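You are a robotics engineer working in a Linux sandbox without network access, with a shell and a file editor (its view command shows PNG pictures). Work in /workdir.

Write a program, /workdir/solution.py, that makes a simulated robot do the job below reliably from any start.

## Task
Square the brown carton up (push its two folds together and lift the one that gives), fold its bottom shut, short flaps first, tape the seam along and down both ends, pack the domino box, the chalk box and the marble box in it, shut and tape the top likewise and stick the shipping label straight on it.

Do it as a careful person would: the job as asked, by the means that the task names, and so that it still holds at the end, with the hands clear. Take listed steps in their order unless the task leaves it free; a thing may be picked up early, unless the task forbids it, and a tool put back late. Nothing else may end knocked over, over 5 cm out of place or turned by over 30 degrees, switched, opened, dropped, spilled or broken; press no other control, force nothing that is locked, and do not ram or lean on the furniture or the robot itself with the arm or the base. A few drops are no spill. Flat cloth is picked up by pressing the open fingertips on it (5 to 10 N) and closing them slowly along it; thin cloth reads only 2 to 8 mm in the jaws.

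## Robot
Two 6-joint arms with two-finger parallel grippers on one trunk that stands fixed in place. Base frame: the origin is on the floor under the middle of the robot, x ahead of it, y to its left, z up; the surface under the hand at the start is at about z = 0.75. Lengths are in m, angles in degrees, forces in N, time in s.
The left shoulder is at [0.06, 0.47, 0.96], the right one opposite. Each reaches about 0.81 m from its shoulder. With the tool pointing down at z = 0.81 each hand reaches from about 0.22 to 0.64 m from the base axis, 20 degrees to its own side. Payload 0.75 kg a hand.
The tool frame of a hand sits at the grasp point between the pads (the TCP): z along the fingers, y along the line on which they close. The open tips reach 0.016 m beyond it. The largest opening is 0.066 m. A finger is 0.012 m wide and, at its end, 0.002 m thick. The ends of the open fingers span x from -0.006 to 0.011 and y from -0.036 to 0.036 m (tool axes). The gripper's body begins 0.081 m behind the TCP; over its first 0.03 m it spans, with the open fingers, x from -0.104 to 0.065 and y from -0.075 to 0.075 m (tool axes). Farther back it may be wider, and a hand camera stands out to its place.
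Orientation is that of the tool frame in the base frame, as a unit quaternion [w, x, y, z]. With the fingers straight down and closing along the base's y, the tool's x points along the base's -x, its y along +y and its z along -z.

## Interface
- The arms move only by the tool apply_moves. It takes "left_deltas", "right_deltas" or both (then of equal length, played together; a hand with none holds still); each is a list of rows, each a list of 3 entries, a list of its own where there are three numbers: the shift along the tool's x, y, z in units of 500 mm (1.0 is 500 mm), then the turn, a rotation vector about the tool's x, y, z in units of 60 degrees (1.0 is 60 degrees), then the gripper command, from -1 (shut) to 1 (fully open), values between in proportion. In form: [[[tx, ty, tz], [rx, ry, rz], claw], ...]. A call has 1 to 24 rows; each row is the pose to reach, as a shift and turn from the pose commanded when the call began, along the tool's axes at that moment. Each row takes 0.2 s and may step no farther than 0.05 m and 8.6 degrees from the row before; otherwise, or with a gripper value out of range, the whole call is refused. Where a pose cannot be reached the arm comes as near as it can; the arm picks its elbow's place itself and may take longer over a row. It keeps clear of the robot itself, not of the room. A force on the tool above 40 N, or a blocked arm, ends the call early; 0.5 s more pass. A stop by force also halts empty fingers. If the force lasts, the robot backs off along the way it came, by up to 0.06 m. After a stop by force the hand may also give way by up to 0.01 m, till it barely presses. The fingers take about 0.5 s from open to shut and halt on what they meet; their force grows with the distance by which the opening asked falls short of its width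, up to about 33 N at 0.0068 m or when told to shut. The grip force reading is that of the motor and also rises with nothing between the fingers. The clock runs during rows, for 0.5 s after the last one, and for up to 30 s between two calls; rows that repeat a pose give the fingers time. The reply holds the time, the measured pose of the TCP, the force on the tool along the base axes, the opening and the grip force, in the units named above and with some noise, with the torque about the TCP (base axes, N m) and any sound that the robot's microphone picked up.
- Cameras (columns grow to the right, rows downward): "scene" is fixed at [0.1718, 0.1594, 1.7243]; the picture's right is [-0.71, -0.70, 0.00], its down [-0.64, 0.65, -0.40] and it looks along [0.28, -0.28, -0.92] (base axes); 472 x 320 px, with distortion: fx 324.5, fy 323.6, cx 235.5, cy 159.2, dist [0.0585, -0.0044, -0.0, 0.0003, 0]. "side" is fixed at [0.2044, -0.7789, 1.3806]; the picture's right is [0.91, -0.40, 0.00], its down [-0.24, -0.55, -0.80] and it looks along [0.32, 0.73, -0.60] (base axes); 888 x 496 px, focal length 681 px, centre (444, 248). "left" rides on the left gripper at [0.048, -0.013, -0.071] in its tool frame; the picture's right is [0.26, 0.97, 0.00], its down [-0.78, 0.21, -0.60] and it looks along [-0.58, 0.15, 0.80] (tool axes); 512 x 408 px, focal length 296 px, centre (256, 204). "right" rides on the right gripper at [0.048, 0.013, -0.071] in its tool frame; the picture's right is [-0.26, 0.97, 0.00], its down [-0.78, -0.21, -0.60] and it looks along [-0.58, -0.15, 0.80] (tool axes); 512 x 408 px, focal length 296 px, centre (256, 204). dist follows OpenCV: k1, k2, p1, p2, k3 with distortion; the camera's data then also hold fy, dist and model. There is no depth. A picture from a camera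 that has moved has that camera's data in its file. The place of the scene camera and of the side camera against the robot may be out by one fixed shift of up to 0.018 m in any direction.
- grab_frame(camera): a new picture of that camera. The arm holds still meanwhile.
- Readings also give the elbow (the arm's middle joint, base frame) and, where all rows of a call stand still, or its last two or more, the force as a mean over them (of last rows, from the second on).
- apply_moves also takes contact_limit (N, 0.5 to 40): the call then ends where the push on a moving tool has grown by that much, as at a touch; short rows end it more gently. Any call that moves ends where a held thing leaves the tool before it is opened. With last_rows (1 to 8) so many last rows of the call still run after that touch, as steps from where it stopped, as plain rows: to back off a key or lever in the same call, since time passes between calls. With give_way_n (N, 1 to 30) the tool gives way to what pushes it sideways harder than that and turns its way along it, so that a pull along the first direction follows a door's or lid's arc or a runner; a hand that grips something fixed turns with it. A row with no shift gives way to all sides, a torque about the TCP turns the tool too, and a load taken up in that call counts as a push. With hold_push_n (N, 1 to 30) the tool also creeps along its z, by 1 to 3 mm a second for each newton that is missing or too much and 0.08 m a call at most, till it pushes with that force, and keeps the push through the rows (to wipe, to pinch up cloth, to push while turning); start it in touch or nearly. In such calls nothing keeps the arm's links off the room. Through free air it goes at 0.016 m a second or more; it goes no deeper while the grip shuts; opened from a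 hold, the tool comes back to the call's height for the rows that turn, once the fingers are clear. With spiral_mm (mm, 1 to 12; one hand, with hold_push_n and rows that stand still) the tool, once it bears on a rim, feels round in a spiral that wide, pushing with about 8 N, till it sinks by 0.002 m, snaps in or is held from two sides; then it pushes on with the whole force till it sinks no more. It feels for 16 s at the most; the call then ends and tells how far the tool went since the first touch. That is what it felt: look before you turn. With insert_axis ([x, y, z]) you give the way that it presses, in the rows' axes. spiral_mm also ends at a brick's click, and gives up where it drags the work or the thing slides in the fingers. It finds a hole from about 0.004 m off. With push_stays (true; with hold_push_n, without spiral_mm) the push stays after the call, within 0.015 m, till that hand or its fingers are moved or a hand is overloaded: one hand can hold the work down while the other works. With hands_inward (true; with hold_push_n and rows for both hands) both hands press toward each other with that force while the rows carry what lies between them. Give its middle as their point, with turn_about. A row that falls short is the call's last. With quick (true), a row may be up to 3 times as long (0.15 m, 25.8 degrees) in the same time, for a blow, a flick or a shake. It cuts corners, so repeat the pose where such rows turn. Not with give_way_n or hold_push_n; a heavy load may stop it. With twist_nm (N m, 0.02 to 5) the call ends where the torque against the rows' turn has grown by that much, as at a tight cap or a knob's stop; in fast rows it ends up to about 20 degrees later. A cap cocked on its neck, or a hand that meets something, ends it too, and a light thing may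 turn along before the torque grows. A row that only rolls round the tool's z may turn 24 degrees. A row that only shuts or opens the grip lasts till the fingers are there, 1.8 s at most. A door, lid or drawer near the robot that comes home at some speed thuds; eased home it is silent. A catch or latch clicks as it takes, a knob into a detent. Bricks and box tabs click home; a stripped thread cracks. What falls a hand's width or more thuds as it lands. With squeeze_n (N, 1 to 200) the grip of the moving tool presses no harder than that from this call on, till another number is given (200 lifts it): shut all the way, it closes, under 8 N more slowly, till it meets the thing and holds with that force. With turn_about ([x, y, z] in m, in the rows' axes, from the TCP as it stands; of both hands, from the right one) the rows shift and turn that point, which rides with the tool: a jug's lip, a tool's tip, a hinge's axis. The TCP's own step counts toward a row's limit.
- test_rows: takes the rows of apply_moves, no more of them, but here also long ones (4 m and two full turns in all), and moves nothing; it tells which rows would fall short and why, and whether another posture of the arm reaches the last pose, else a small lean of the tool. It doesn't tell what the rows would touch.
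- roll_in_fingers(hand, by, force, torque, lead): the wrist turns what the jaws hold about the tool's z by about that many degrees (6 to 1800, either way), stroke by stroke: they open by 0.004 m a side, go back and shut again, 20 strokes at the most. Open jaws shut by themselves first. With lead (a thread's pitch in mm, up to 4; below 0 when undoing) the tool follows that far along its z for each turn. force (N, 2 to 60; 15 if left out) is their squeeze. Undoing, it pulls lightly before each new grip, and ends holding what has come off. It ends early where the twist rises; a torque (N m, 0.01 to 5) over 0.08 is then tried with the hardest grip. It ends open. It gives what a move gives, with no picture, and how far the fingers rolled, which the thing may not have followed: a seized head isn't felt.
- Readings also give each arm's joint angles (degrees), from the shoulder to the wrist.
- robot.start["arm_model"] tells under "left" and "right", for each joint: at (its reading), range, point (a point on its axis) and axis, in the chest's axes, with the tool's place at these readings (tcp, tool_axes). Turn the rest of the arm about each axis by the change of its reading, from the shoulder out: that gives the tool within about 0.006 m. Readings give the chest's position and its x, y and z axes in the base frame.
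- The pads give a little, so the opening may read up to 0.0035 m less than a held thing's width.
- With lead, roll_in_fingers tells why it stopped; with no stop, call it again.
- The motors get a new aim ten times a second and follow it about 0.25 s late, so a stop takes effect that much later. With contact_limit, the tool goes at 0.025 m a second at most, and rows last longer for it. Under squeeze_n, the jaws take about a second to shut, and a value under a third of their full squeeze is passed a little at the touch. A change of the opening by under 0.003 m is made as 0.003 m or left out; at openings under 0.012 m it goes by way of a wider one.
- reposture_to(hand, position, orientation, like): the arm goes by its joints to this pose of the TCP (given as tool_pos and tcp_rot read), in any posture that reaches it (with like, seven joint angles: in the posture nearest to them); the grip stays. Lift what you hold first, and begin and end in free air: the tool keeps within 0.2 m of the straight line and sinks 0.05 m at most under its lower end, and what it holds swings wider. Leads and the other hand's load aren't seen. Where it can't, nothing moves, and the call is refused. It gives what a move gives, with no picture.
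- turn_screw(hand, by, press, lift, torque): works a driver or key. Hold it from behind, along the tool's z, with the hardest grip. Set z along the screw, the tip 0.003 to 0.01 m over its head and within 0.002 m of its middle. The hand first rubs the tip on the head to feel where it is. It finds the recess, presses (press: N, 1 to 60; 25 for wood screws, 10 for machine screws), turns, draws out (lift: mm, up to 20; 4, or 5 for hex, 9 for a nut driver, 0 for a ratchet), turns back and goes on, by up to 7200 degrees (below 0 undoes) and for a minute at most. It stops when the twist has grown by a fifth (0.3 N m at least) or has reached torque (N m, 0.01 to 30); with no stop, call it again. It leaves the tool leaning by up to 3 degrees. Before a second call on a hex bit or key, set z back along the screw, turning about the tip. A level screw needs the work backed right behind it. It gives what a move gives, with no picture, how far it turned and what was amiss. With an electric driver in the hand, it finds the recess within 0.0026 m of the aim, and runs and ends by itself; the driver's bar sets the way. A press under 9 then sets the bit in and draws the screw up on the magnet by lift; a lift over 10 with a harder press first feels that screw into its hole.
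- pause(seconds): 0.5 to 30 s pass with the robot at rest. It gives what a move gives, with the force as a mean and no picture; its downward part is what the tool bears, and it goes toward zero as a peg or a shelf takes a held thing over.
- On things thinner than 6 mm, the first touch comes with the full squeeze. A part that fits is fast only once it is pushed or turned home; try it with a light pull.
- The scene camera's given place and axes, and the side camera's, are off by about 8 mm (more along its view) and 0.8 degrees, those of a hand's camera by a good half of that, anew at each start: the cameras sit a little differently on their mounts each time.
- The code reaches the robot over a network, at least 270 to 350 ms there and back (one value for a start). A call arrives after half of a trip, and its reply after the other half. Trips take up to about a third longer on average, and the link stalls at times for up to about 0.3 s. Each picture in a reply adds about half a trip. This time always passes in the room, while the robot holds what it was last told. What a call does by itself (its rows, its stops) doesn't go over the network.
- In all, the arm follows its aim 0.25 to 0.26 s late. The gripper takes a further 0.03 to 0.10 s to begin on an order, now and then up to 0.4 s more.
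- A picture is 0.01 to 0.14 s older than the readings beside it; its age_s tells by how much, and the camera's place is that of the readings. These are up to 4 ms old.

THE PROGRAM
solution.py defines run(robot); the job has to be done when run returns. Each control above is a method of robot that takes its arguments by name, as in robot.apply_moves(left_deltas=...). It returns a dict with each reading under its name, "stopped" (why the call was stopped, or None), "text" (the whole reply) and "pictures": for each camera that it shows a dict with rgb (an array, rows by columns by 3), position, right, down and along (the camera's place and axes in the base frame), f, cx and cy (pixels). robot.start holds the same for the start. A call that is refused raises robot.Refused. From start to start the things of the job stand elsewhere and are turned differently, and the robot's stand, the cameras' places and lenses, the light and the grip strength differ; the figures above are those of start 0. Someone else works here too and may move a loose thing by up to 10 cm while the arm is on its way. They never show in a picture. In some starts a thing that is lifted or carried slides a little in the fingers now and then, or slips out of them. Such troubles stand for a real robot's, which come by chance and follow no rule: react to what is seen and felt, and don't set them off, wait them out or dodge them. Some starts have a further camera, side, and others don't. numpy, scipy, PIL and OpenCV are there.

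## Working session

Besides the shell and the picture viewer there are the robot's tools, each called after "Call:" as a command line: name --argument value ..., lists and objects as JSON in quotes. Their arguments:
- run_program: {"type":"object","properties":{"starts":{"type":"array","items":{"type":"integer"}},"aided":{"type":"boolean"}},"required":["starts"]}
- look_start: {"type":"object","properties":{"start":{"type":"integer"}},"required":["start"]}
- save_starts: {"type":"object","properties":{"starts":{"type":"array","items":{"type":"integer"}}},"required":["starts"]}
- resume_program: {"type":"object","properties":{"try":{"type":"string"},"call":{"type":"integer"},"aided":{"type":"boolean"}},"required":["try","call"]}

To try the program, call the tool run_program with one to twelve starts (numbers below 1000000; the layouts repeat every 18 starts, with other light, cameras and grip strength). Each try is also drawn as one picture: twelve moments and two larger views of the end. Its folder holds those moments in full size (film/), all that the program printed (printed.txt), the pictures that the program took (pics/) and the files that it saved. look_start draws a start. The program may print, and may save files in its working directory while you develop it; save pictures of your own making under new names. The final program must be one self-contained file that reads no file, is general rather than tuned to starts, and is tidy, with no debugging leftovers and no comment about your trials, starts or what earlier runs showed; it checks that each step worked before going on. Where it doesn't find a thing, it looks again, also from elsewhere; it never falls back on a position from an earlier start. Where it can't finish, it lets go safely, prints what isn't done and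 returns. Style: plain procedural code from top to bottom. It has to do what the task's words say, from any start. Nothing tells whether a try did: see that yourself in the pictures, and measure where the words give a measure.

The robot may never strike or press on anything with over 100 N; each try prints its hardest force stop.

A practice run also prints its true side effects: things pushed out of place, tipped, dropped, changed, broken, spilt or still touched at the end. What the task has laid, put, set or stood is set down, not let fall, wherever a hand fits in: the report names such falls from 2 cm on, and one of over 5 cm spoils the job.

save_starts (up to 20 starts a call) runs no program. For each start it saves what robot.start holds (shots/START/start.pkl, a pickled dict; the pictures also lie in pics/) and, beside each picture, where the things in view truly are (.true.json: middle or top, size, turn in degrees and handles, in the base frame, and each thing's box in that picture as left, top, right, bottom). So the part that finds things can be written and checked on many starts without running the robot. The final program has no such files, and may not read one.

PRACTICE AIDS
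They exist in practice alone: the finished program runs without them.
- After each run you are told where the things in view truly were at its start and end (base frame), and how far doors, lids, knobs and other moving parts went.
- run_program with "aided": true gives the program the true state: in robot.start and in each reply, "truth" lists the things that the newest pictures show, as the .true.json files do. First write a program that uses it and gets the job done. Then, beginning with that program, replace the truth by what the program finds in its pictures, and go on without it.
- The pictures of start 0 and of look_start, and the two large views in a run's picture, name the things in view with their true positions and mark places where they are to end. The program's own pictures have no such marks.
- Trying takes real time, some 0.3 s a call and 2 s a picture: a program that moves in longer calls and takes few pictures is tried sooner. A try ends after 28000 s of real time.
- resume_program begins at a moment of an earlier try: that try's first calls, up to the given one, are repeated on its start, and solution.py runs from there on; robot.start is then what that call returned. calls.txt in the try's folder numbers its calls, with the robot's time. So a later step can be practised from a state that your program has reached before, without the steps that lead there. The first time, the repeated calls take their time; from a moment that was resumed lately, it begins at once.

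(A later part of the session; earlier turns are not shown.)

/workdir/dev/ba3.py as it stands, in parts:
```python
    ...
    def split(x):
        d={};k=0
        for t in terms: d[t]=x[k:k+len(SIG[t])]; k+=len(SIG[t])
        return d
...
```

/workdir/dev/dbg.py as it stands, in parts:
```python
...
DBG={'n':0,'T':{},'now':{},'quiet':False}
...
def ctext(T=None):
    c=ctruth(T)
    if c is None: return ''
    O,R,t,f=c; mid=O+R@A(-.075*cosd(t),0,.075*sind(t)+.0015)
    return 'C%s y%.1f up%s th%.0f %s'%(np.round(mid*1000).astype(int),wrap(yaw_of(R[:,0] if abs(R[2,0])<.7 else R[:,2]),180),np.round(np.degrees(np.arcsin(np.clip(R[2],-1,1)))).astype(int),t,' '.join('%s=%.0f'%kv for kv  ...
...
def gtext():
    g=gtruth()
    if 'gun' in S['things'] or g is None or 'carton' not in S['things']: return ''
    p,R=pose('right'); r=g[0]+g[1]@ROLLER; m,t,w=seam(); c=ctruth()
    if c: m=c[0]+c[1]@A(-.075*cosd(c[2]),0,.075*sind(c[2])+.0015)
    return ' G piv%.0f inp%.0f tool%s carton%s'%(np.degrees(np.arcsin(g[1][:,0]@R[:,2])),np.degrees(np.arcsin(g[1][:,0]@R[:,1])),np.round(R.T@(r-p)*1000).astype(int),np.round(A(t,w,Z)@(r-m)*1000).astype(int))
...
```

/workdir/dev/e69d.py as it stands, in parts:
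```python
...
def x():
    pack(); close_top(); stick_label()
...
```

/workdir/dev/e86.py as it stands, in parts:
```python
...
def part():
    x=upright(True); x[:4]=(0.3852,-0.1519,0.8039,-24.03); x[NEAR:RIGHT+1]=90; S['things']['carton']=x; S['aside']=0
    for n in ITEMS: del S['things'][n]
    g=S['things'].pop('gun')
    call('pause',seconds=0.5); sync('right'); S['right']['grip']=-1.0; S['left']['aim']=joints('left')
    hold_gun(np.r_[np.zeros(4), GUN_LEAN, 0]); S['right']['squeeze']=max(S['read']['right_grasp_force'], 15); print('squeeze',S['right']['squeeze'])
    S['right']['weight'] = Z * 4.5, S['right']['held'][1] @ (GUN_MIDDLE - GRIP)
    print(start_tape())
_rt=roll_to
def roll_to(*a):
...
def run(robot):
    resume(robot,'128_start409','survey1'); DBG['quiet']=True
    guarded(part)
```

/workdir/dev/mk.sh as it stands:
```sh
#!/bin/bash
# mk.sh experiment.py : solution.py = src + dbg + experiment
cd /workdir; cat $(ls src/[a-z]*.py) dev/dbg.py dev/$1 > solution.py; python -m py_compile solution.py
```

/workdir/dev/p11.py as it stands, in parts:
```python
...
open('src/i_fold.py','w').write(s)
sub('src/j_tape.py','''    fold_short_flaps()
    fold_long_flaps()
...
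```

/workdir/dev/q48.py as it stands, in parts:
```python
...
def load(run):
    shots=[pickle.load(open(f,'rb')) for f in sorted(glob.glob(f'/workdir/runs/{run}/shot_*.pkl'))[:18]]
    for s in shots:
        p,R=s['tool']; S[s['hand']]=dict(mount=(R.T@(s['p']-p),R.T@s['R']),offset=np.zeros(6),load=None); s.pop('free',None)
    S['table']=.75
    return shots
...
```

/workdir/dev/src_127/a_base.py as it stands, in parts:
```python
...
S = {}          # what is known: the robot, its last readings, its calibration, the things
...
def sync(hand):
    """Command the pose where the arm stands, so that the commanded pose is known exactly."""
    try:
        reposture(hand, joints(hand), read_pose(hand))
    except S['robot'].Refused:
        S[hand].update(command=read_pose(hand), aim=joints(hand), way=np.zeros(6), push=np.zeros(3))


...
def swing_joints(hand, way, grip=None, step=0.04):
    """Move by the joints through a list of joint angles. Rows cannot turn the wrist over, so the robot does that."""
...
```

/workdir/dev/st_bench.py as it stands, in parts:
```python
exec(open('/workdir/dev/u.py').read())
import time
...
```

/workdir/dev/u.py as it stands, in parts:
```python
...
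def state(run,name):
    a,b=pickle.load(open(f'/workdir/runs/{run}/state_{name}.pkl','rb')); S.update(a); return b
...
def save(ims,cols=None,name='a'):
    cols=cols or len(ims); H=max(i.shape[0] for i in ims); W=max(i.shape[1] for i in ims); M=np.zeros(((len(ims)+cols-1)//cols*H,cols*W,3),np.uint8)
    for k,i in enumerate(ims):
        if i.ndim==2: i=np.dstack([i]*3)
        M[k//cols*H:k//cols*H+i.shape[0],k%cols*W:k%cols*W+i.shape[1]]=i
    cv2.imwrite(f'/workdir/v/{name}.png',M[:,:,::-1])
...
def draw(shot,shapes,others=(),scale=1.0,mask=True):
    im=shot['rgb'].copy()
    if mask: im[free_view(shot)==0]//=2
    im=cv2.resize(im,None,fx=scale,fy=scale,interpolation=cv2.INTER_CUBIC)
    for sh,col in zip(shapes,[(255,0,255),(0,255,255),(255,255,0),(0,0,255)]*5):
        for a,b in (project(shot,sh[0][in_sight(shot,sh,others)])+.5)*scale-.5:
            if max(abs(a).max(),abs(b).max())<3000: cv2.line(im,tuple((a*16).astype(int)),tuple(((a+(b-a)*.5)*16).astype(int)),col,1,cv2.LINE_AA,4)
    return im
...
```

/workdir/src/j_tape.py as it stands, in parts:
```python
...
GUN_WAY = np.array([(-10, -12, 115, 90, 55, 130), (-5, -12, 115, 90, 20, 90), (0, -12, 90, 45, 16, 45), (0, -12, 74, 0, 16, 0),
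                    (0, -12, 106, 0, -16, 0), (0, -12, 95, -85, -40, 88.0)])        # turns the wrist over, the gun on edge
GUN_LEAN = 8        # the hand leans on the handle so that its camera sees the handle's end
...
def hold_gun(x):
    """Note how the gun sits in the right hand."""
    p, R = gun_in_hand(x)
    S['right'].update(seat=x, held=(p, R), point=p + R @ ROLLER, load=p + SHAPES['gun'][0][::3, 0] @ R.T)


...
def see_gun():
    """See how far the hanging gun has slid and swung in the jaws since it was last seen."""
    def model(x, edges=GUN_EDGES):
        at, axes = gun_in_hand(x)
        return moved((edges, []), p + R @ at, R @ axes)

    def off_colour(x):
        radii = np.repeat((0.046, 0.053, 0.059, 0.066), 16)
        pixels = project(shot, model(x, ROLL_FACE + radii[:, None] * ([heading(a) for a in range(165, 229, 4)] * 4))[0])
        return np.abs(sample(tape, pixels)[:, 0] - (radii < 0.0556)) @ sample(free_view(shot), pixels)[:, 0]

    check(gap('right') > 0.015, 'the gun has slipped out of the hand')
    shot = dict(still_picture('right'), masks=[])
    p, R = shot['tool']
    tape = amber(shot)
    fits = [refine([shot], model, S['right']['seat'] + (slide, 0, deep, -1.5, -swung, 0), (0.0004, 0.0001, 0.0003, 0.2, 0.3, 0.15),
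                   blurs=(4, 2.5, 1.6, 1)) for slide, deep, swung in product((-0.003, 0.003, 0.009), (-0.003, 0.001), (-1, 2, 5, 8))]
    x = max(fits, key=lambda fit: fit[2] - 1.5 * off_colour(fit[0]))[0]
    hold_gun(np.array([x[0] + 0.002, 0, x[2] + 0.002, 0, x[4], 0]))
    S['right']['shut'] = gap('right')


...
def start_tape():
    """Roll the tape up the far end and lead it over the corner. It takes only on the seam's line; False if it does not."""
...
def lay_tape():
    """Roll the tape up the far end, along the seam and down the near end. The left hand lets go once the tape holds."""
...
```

View /tmp/m.png

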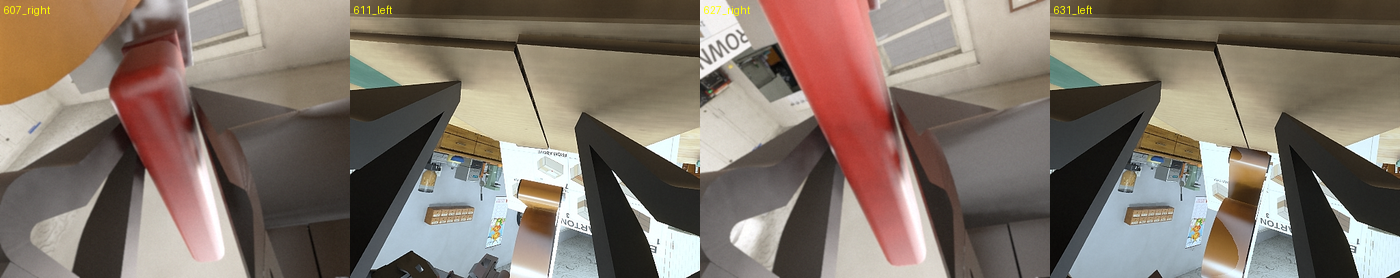

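```bash
cd /workdir; python - <<'E'
import glob,re,pickle
for d in sorted(glob.glob('/workdir/runs/1[012]*_*/log.txt')):
    L=[l for l in open(d) if ' roll_tape ' in l]
    if len(L)<4: continue
    try: sq=pickle.load(open(d[:-7]+'state_take_gun1.pkl','rb'))[0]['right']['squeeze']
    except Exception: continue
    out=[]
    for l in L:
        m=re.search(r'\] (\S+) .*piv(\S+) inp(\S+) tool\[ *(\d+).*carton\[ *(\S+) +(\S+)',l)
        out.append('%s/%s/%s/%s'%(m[1],m[3],m[4],m[6]) if m else '?')
    print(d.split('/')[-2],sq,' '.join(out[0::4]),'|',' '.join(out[3::4]))
E
```

```text
100_start31 22.3 6.0/-20/189/-11 | 4.9/19/183/3
101_start44 32.5 5.6/-6/189/-1 5.6/-7/192/-4 8.7/-1/187/-15 8.7/-1/189/-10 | 5.6/9/183/-3 8.7/-1/186/-11 8.7/-1/188/-9
101_start45 33.1 5.6/-6/190/-4 5.6/-8/194/0 | 5.6/9/177/-1 5.6/9/183/7
101_start46 33.3 5.6/-6/200/4 | 5.6/8/183/1
101_start47 30.5 5.6/-7/189/-5 False/-20/190/-27 8.7/-2/190/-4 | 5.6/10/180/-4 8.7/-0/189/-1
101_start53 25.0 5.5/-14/188/0 | 5.5/16/183/2
101_start54 27.0 5.6/-12/191/1 5.6/-13/191/5 | 5.6/13/180/-5 5.6/13/179/-5
101_start55 22.0 5.9/-21/196/2 6.0/-21/192/-4 5.8/-21/191/1 | 4.8/18/182/6 4.9/18/179/1 4.8/17/183/-5
101_start56 32.6 5.6/-6/190/-5 5.6/-6/191/2 | 5.6/7/172/-8 5.6/7/177/8
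101_start57 21.0 5.7/-20/195/2 5.7/-21/196/4 4.6/-15/198/11 | 4.6/18/176/-1 4.6/17/180/-19 4.6/18/177/2
101_start59 27.0 5.6/-10/189/-5 5.6/-13/192/0 | 5.6/14/186/6 5.6/12/191/6
101_start60 21.7 False/-25/196/-21 4.8/20/193/1 False/-1/194/-35 8.7/-1/192/-12 | 8.7/-8/216/-12 4.8/-15/197/-5 4.9/-15/192/-4
107_start62 24.9 5.5/-14/190/-12 5.5/-15/195/1 | 5.5/13/182/3 5.5/14/183/0
107_start63 32.9 5.6/-6/187/4 5.6/-7/188/3 | 5.6/8/177/-3 5.6/7/179/-2
107_start65 29.5 5.6/-8/190/4 5.6/-10/192/3 | 5.6/11/176/-8 5.6/10/178/-18
107_start77 24.0 5.3/-14/195/12 5.2/-13/190/-1 | 5.3/16/188/-4 5.2/15/186/-8
107_start85 25.1 5.5/-13/192/-5 | 5.5/18/180/-2
113_start72 32.9 5.6/-7/189/4 5.6/-7/183/9 | 5.6/8/182/-3 5.6/6/175/-4
113_start73 33.1 5.6/-7/187/0 5.6/-6/187/-1 | 5.6/7/177/-11 5.6/6/176/-7
113_start74 20.4 5.7/-20/197/-2 | 4.6/16/178/6
113_start75 33.3 5.6/-7/195/10 5.6/-6/186/10 | 5.6/8/183/4 5.6/7/173/-5
113_start76 33.0 5.6/-5/193/-1 5.6/-6/194/-1 | 5.6/9/176/4 5.6/8/175/-1
113_start89 33.2 5.6/-6/189/5 5.6/-6/187/3 | 5.6/7/188/-14 5.6/6/190/1
113_start95 32.4 5.6/-6/186/-3 5.6/-7/189/5 | 5.6/9/189/4 5.6/9/193/5
115_start107 33.4 5.6/-6/188/4 5.6/-6/184/6 | 5.6/6/187/-7 5.6/6/185/2
115_start80 33.0 5.6/-7/188/5 5.6/-7/192/21 5.6/-7/188/5 | 5.6/9/180/-17 5.6/7/182/-28 False/15/168/-34
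115_start83 21.9 5.9/-19/194/2 4.8/-14/193/7 | 4.8/19/183/8 4.8/17/178/-1
115_start92 33.1 5.6/-6/196/0 5.6/-8/196/3 | 5.6/7/181/-1 5.6/7/181/1
115_start96 33.1 5.6/-6/188/5 5.6/-7/189/3 | 5.6/7/176/-8 5.6/6/179/3
116_start100 32.7 5.6/-5/194/3 5.6/-7/200/4 | 5.6/11/182/6 5.6/9/181/-19
116_start103 33.3 5.6/-5/192/0 5.6/-6/193/3 | 5.6/10/185/-6 5.6/9/189/6
116_start113 32.7 5.6/-5/189/1 5.6/-7/192/4 | 5.6/2/195/-1 5.6/6/189/-13
116_start79 29.5 5.6/-9/196/1 5.6/-9/191/1 | 5.6/1/190/2 5.6/11/177/-6
116_start81 33.0 5.6/-6/187/1 | 5.6/8/178/0
116_start84 32.8 5.6/-5/190/1 5.6/-7/190/5 | 5.6/8/177/-3 5.6/7/176/-4
120_start122 27.8 5.6/-10/190/3 5.6/-11/191/6 | 5.6/12/178/-5 5.6/11/179/-4
120_start123 27.3 5.6/-10/187/4 5.6/-12/188/8 | 5.6/13/180/2 5.6/14/181/2
120_start124 32.6 5.6/-6/189/4 5.6/-8/201/2 | 5.6/9/178/0 5.6/8/190/-7
120_start126 30.1 5.6/-9/190/6 5.6/-11/195/17 | 5.6/11/181/-1 5.6/11/188/8
120_start127 25.5 5.6/-12/188/2 5.6/-13/189/4 | 5.6/15/172/-2 5.6/15/177/4
120_start129 33.5 5.6/-7/196/3 5.6/-7/193/6 | 5.6/8/183/2 5.6/7/180/-3
120_start130 31.0 5.6/-8/195/1 5.6/-8/194/0 | 5.6/12/176/9 5.6/11/177/-4
123_start279 33.3 5.6/-5/188/2 5.6/-7/189/4 | 5.6/7/180/-8 5.6/6/179/-13
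123_start318 25.2 5.6/-14/194/7 5.5/-14/195/7 | 5.6/16/174/-9 5.5/16/178/1
```

```bash
cd /workdir; python - <<'E'
s=open('dev/e86.py').read()
s=s.replace("    print(start_tape())\n","""    lay_tape(); print('laid',gtext(),ctext()[:30])
    for q in np.linspace(S['right']['aim'],GUN_WAY[-1],5)[1:]: swing_joints('right',[q]); print(S['heard'],gtext(),ctext()[:30])
_lo=lift_off
def lift_off(h,*a):
    if not DBG.get('synced'): sync(h); DBG['synced']=1
    _lo(h,*a)
""")
open('dev/e87.py','w').write(s)
E
bash dev/mk.sh e87.py
```

```text
(no output)
```

Call:
resume_program --try "127_start409" --call 547 --aided true

```text
start 409: the program ran to its end; ended at 1315 s after 64 calls; force stops 0; side effects: parcel gun is still touched; picture: runs/130_start409/film.png
truly, at the start (base frame, m): brown carton middle [0.401, -0.146, 0.752], turned -75.0 degrees; domino box middle [0.317, 0.08, 0.773], turned -92.0 degrees; brown carton inside top [0.358, -0.157, 0.828], turned -75.0 degrees; chalk box middle [0.407, 0.057, 0.77], turned -85.0 degrees; marble box middle [0.409, 0.168, 0.778], turned -81.0 degrees; shipping label middle [0.532, 0.086, 0.831], turned -89.0 degrees; brown carton left wall middle [0.392, -0.112, 0.758], turned to 2.0 degrees (shut 90.0, open 0.0); brown carton front bottom flap middle [0.315, -0.168, 0.752], turned to 0.0 degrees (shut 90.0, open 0.0); brown carton left bottom flap middle [0.31, -0.133, 0.758], turned to 0.0 degrees (shut 90.0, open 0.0); brown carton back wall middle [0.438, -0.291, 0.761], turned to 178.0 degrees (shut 90.0, open 0.0); brown carton back bottom flap middle [0.352, -0.313, 0.761], turned to 0.0 degrees (shut 90.0, open 0.0); brown carton left top flap middle [0.474, -0.091, 0.758],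 turned to 0.0 degrees (shut 90.0, open 0.0); brown carton front top flap middle [0.487, -0.124, 0.752], turned to 0.0 degrees (shut 90.0, open 0.0); brown carton right wall middle [0.447, -0.325, 0.754], turned to 2.0 degrees (shut 90.0, open 0.0); brown carton right bottom flap middle [0.365, -0.346, 0.754], turned to -0.0 degrees (shut 90.0, open 0.0); brown carton back top flap middle [0.524, -0.269, 0.761], turned to 0.0 degrees (shut 90.0, open 0.0)
truly, at the end (base frame, m): brown carton middle [0.357, -0.226, 0.802], turned 155.0 degrees; shipping label middle [0.532, 0.086, 0.831], turned -89.0 degrees; red tape gun middle [0.514, -0.362, 1.25], turned 37.0 degrees; black packing board middle [0.431, 0.118, 0.753], turned -89.0 degrees
truly, parts that move: brown carton left wall turns from 90 (shut) to 0 (open) degrees: 2 at the start, 2 to 88.5 on the way, 88.5 at the end; brown carton front bottom flap turns from 90 (shut) to 0 (open) degrees: 0 at the start, 0 to 0 on the way, 0 at the end; brown carton left bottom flap turns from 90 (shut) to 0 (open) degrees: 0 at the start, 0 to 0 on the way, 0 at the end; brown carton back wall turns from 90 (shut) to 0 (open) degrees: 178 at the start, 178 to 178 on the way, 178 at the end; brown carton back bottom flap turns from 90 (shut) to 0 (open) degrees: 0 at the start, 0 to 0 on the way, 0 at the end; brown carton left top flap turns from 90 (shut) to 0 (open) degrees: 0 at the start, 0 to 90 on the way, 90 at the end; brown carton front top flap turns from 90 (shut) to 0 (open) degrees: 0 at the start, 0 to 90.3 on the way, 90.2 at the end; brown carton right wall turns from 90 (shut) to 0 (open) degrees: 2 at the start, 2 to 88.5 on the way, 88.5 at the end
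squeeze 21.0
[-0.126 -0.006] 4.0   G piv-2 inp-9 tool[198  -3 -13] carton[-126   12   -8] 0.0238
[-0.126  0.034] 4.6   G piv-1 inp-14 tool[198 -21  -9] carton[-127   15   25] 0.0252
[-0.126 -0.006] 4.8   G piv1 inp-15 tool[204 -25  -4] carton[-126   30  -16] 0.0256
[-0.126  0.034] 5.6   G piv1 inp-20 tool[201 -45  -5] carton[-126   27   17] 0.0276
[-0.126 -0.006] 4.8 heard: rip  G piv2 inp-15 tool[212 -28  -2] carton[-125   14  -24] 0.0256
[-0.126  0.034] 5.6 heard: rip, snap, rip  G piv2 inp-21 tool[209 -51  -2] carton[-126   10    8] 0.028
[-0.094  0.064] 7.5 heard: rip, snap, ripheard: ripheard: rip  G piv1 inp0 tool[221  28  -5] carton[-101  -10   65] 0.0218
[-0.025  0.064] 8.7 heard: rip, rip  G piv-0 inp-0 tool[220  27  -9] carton[-33 -17  65] 0.0218
[-0.025  0.064] 7.5 heard: rip, rip  G piv-1 inp-1 tool[220  25 -13] carton[-32 -17  65] 0.0218
[0.098 0.064] 8.7 heard: snap  G piv-1 inp-6 tool[221   5 -10] carton[ 90 -16  64] 0.0232
[-0.025  0.064] 9.0 heard: snapheard: rip  G piv-1 inp1 tool[220  30 -13] carton[-26  -9  64] 0.0218
[0.098 0.064] 10.4 heard: rip, rip, ripheard: rip  G piv-1 inp-11 tool[220 -13 -11] carton[92 -9 64] 0.0244
[0.126 0.064] 10.4 heard: rip, rip, ripheard: ripheard: snap  G piv4 inp7 tool[214  53   7] carton[172   0  19] 0.0232
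[0.126 0.03 ] 4.0 heard: rip, rip, ripheard: ripheard: snap  G piv1 inp17 tool[207  91  -3] carton[125   3  27] 0.026
[ 0.126 -0.008] 4.6 heard: rip, snap, rip  G piv1 inp21 tool[199 105  -4] carton[127   4 -10] 0.0276
laid  G piv1 inp14 tool[210  79  -2] carton[191   9 115] C[ 387 -155  802] y-24.6 up[ 0
heard: ripheard: snap  G piv-4 inp9 tool[216  61 -22] carton[100  54 196] C[ 387 -155  802] y-24.6 up[ 0
heard: ripheard: snap  G piv-8 inp6 tool[217  49 -38] carton[  8  43 257] C[ 387 -155  802] y-24.6 up[ 0
heard: ripheard: snap  G piv-8 inp4 tool[219  45 -39] carton[-82 -16 291] 
heard: ripheard: snap  G piv-6 inp3 tool[221  40 -30] carton[-159 -110  305]
```

```bash
cd /workdir; grep -h "cut_tape>roll_to" -B0 runs/11[3-6]*/trace.txt runs/120*/trace.txt | sed 's/.* G piv/piv/' | awk '{printf "%s; ", substr($0,index($0,"carton")+6)}' | cut -c1-1500; echo; cat > /tmp/g.py <<'E'
exec(open('/workdir/dev/u.py').read())
import re
cv2.setNumThreads(1)
src=open('src/j_tape.py').read()
exec(src.replace('(-0.003, 0.003, 0.009)',sys.argv[1]))
gap=lambda h:.022
out=[]
for d,st in [('129_start409','128_start409'),('130_start409','128_start409')]+[(r,r) for r in '113_start74 115_start83 120_start123 120_start126 120_start127 120_start129 116_start100 115_start80'.split()]:
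    state(st,'survey1'); k=0
    for l in open(f'runs/{d}/log.txt'):
        if ' take_gun ' in l or k==0: hold_gun(np.r_[np.zeros(4), GUN_LEAN, 0]); k=1
        if ' see_gun ' not in l: continue
        v=[float(x) for x in re.findall(r'-?\d+\.?\d*',l)]
        s=pickle.load(open(f'runs/{d}/shot_%03d.pkl'%v[0],'rb')); s.pop('free',None); still_picture=lambda h:s
        see_gun(); e=S['right']['point']*1000-v[7:10]; out.append('%d:%d,%d'%(v[7],round(e[0]),round(e[2])))
print(sys.argv[1],' '.join(out))
E
export OMP_NUM_THREADS=1; timeout 200 python /tmp/g.py "(-0.003, 0.003, 0.009)" & timeout 200 python /tmp/g.py "np.arange(-0.003, 0.028, 0.006)"; wait
```

```text
[134  -7  45]; ; [136  -9  46]; ; [141 -10  40]; ; [139  -7  46]; ; [168  -2  31]; [157  -2  29]; ; [142  -3  40]; ; [136 -10  46]; ; [132  -3  45]; ; [133  -4  46]; ; [139  -9  44]; ; [138  -2  45]; ; [131   4  49]; ; [134   3  48]; ; [134  -7  46]; ; [133  -2  47]; ; [136  -9  45]; ; [138  -4  46]; ; [133 -13  50]; ; [157  -9  36]; [139  -7  34]; ; [157  -2  37]; [142  -5  34]; ; [132  -1  48]; ; [137  -4  47]; ; [135   4  44]; ; [133  -2  47]; ; [135  -3  45]; ; [137  -8  46]; ; [136  -5  44]; ; [138  -1  45]; ; [135  -6  45]; ; [136  -6  47]; ; [134  -4  47]; ; [137  -6  46]; ; [133  -3  46]; ; [135  -6  44]; ; [135  -4  50]; ; [140  -5  45]; ; [142  -3  45]; ; [137  -4  43]; ; [140  -7  46]; ; [133  -3  43]; ; [142  -8  45]; ; [139  -1  42]; ; [140  -5  44]; ; [142  -9  41]; [128  -8  43]; ; [144   0  39]; ; [139  -4  45]; ; [136  -4  49]; ; [134  -1  44]; ; [138  -6  44]; 

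(-0.003, 0.003, 0.009) 195:1,3 221:-21,4 189:1,4 218:-18,8 190:-3,4 201:-3,1 190:0,-1 198:2,2 187:0,-5 194:1,3 183:2,-4 189:2,0 183:2,-1 189:2,0 185:0,-13 189:1,-10 183:1,-11 194:1,-10 183:1,-2 188:2,-7 185:0,-2 190:2,-7 192:-3,-6 194:-1,-8 188:-3,-8 191:-2,-8 190:-3,-6 193:-4,-4 195:-4,-4 198:-4,-2 184:1,6 188:0,6 188:1,-4 190:3,0 184:1,2 187:1,5
np.arange(-0.003, 0.028, 0.006) 195:1,3 221:-21,4 189:1,4 218:3,5 190:-3,4 201:-3,1 190:0,-1 198:2,2 187:0,-5 194:1,3 183:2,-4 189:2,0 183:2,-1 189:2,0 185:0,-13 189:1,-10 183:1,-11 194:1,-10 183:1,-2 188:2,-7 185:0,-2 190:2,-7 192:-3,-6 194:-1,-8 188:-3,-8 191:-2,-8 190:-3,-6 193:-4,-4 195:-4,-4 198:-4,-2 184:1,6 188:0,6 188:1,-4 190:3,0 184:1,2 187:1,5
```

```bash
cd /workdir; cat > /tmp/g2.py <<'E'
exec(open('/workdir/dev/u.py').read())
src=open('src/j_tape.py').read()
exec(src.replace('(-0.003, 0.003, 0.009)','np.arange(-0.003, 0.028, 0.006)').replace("    hold_gun(np.array([x[0] + 0.002","    F=sorted(fits,key=lambda fit: -fit[2] + 1.5 * off_colour(fit[0])); [print(f[0],round(f[1],2),round(f[2]),round(off_colour(f[0]))) for f in F[:4]+[f for f in F if f[0][0]>.025][:3]]; IM.extend([draw(shot,[model(f[0])],mask=False) for f in F[:1]+[f for f in F if f[0][0]>.025][:1]])\n    hold_gun(np.array([x[0] + 0.002"))
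gap=lambda h:.022; IM=[]
state('128_start409','survey1'); hold_gun(np.r_[np.zeros(4), GUN_LEAN, 0])
for n in (43,62):
    IM=[]; s=pickle.load(open(f'runs/129_start409/shot_%03d.pkl'%n,'rb')); s.pop('free',None); still_picture=lambda h:s; see_gun(); print()
save(IM)
E
python /tmp/g2.py
```

```text
[ 0.0072  0.0012  0.001  -0.4721  2.9803  0.2885] 2.25 118 0
[ 0.0072  0.0012  0.001  -0.5003  2.9678  0.2691] 2.25 118 0
[ 0.0072  0.0012  0.001  -0.4087  2.9699  0.2729] 2.25 118 0
[ 0.0073  0.0012  0.0009 -0.3941  3.0213  0.3021] 2.25 118 0
[ 0.0381  0.002  -0.0014 -1.9942 -2.7109 -2.4046] 1.9 55 0
[ 0.029   0.0014  0.0004 -1.8838  1.654  -0.1166] 1.66 54 2
[ 0.0309  0.0014 -0.0002 -1.2     2.279   0.0763] 1.66 51 1

[ 0.0104 -0.0033  0.0054  1.1453 -1.1591 -0.1713] 1.74 86 6
[ 0.0107 -0.003   0.0046  1.1946 -0.7093  0.135 ] 1.69 82 6
[ 0.0326  0.0008 -0.0002 -1.2051 -3.0515 -1.0811] 2.27 73 0
[ 0.0116 -0.0007  0.001  -0.458   1.1986  1.167 ] 1.61 78 5
[ 0.0326  0.0008 -0.0002 -1.2051 -3.0515 -1.0811] 2.27 73 0
[ 0.0334  0.001  -0.001  -0.7783 -2.7284 -0.897 ] 2.34 70 0
[ 0.0336  0.0008 -0.0004 -1.0513 -3.1451 -1.0956] 2.34 70 0
```

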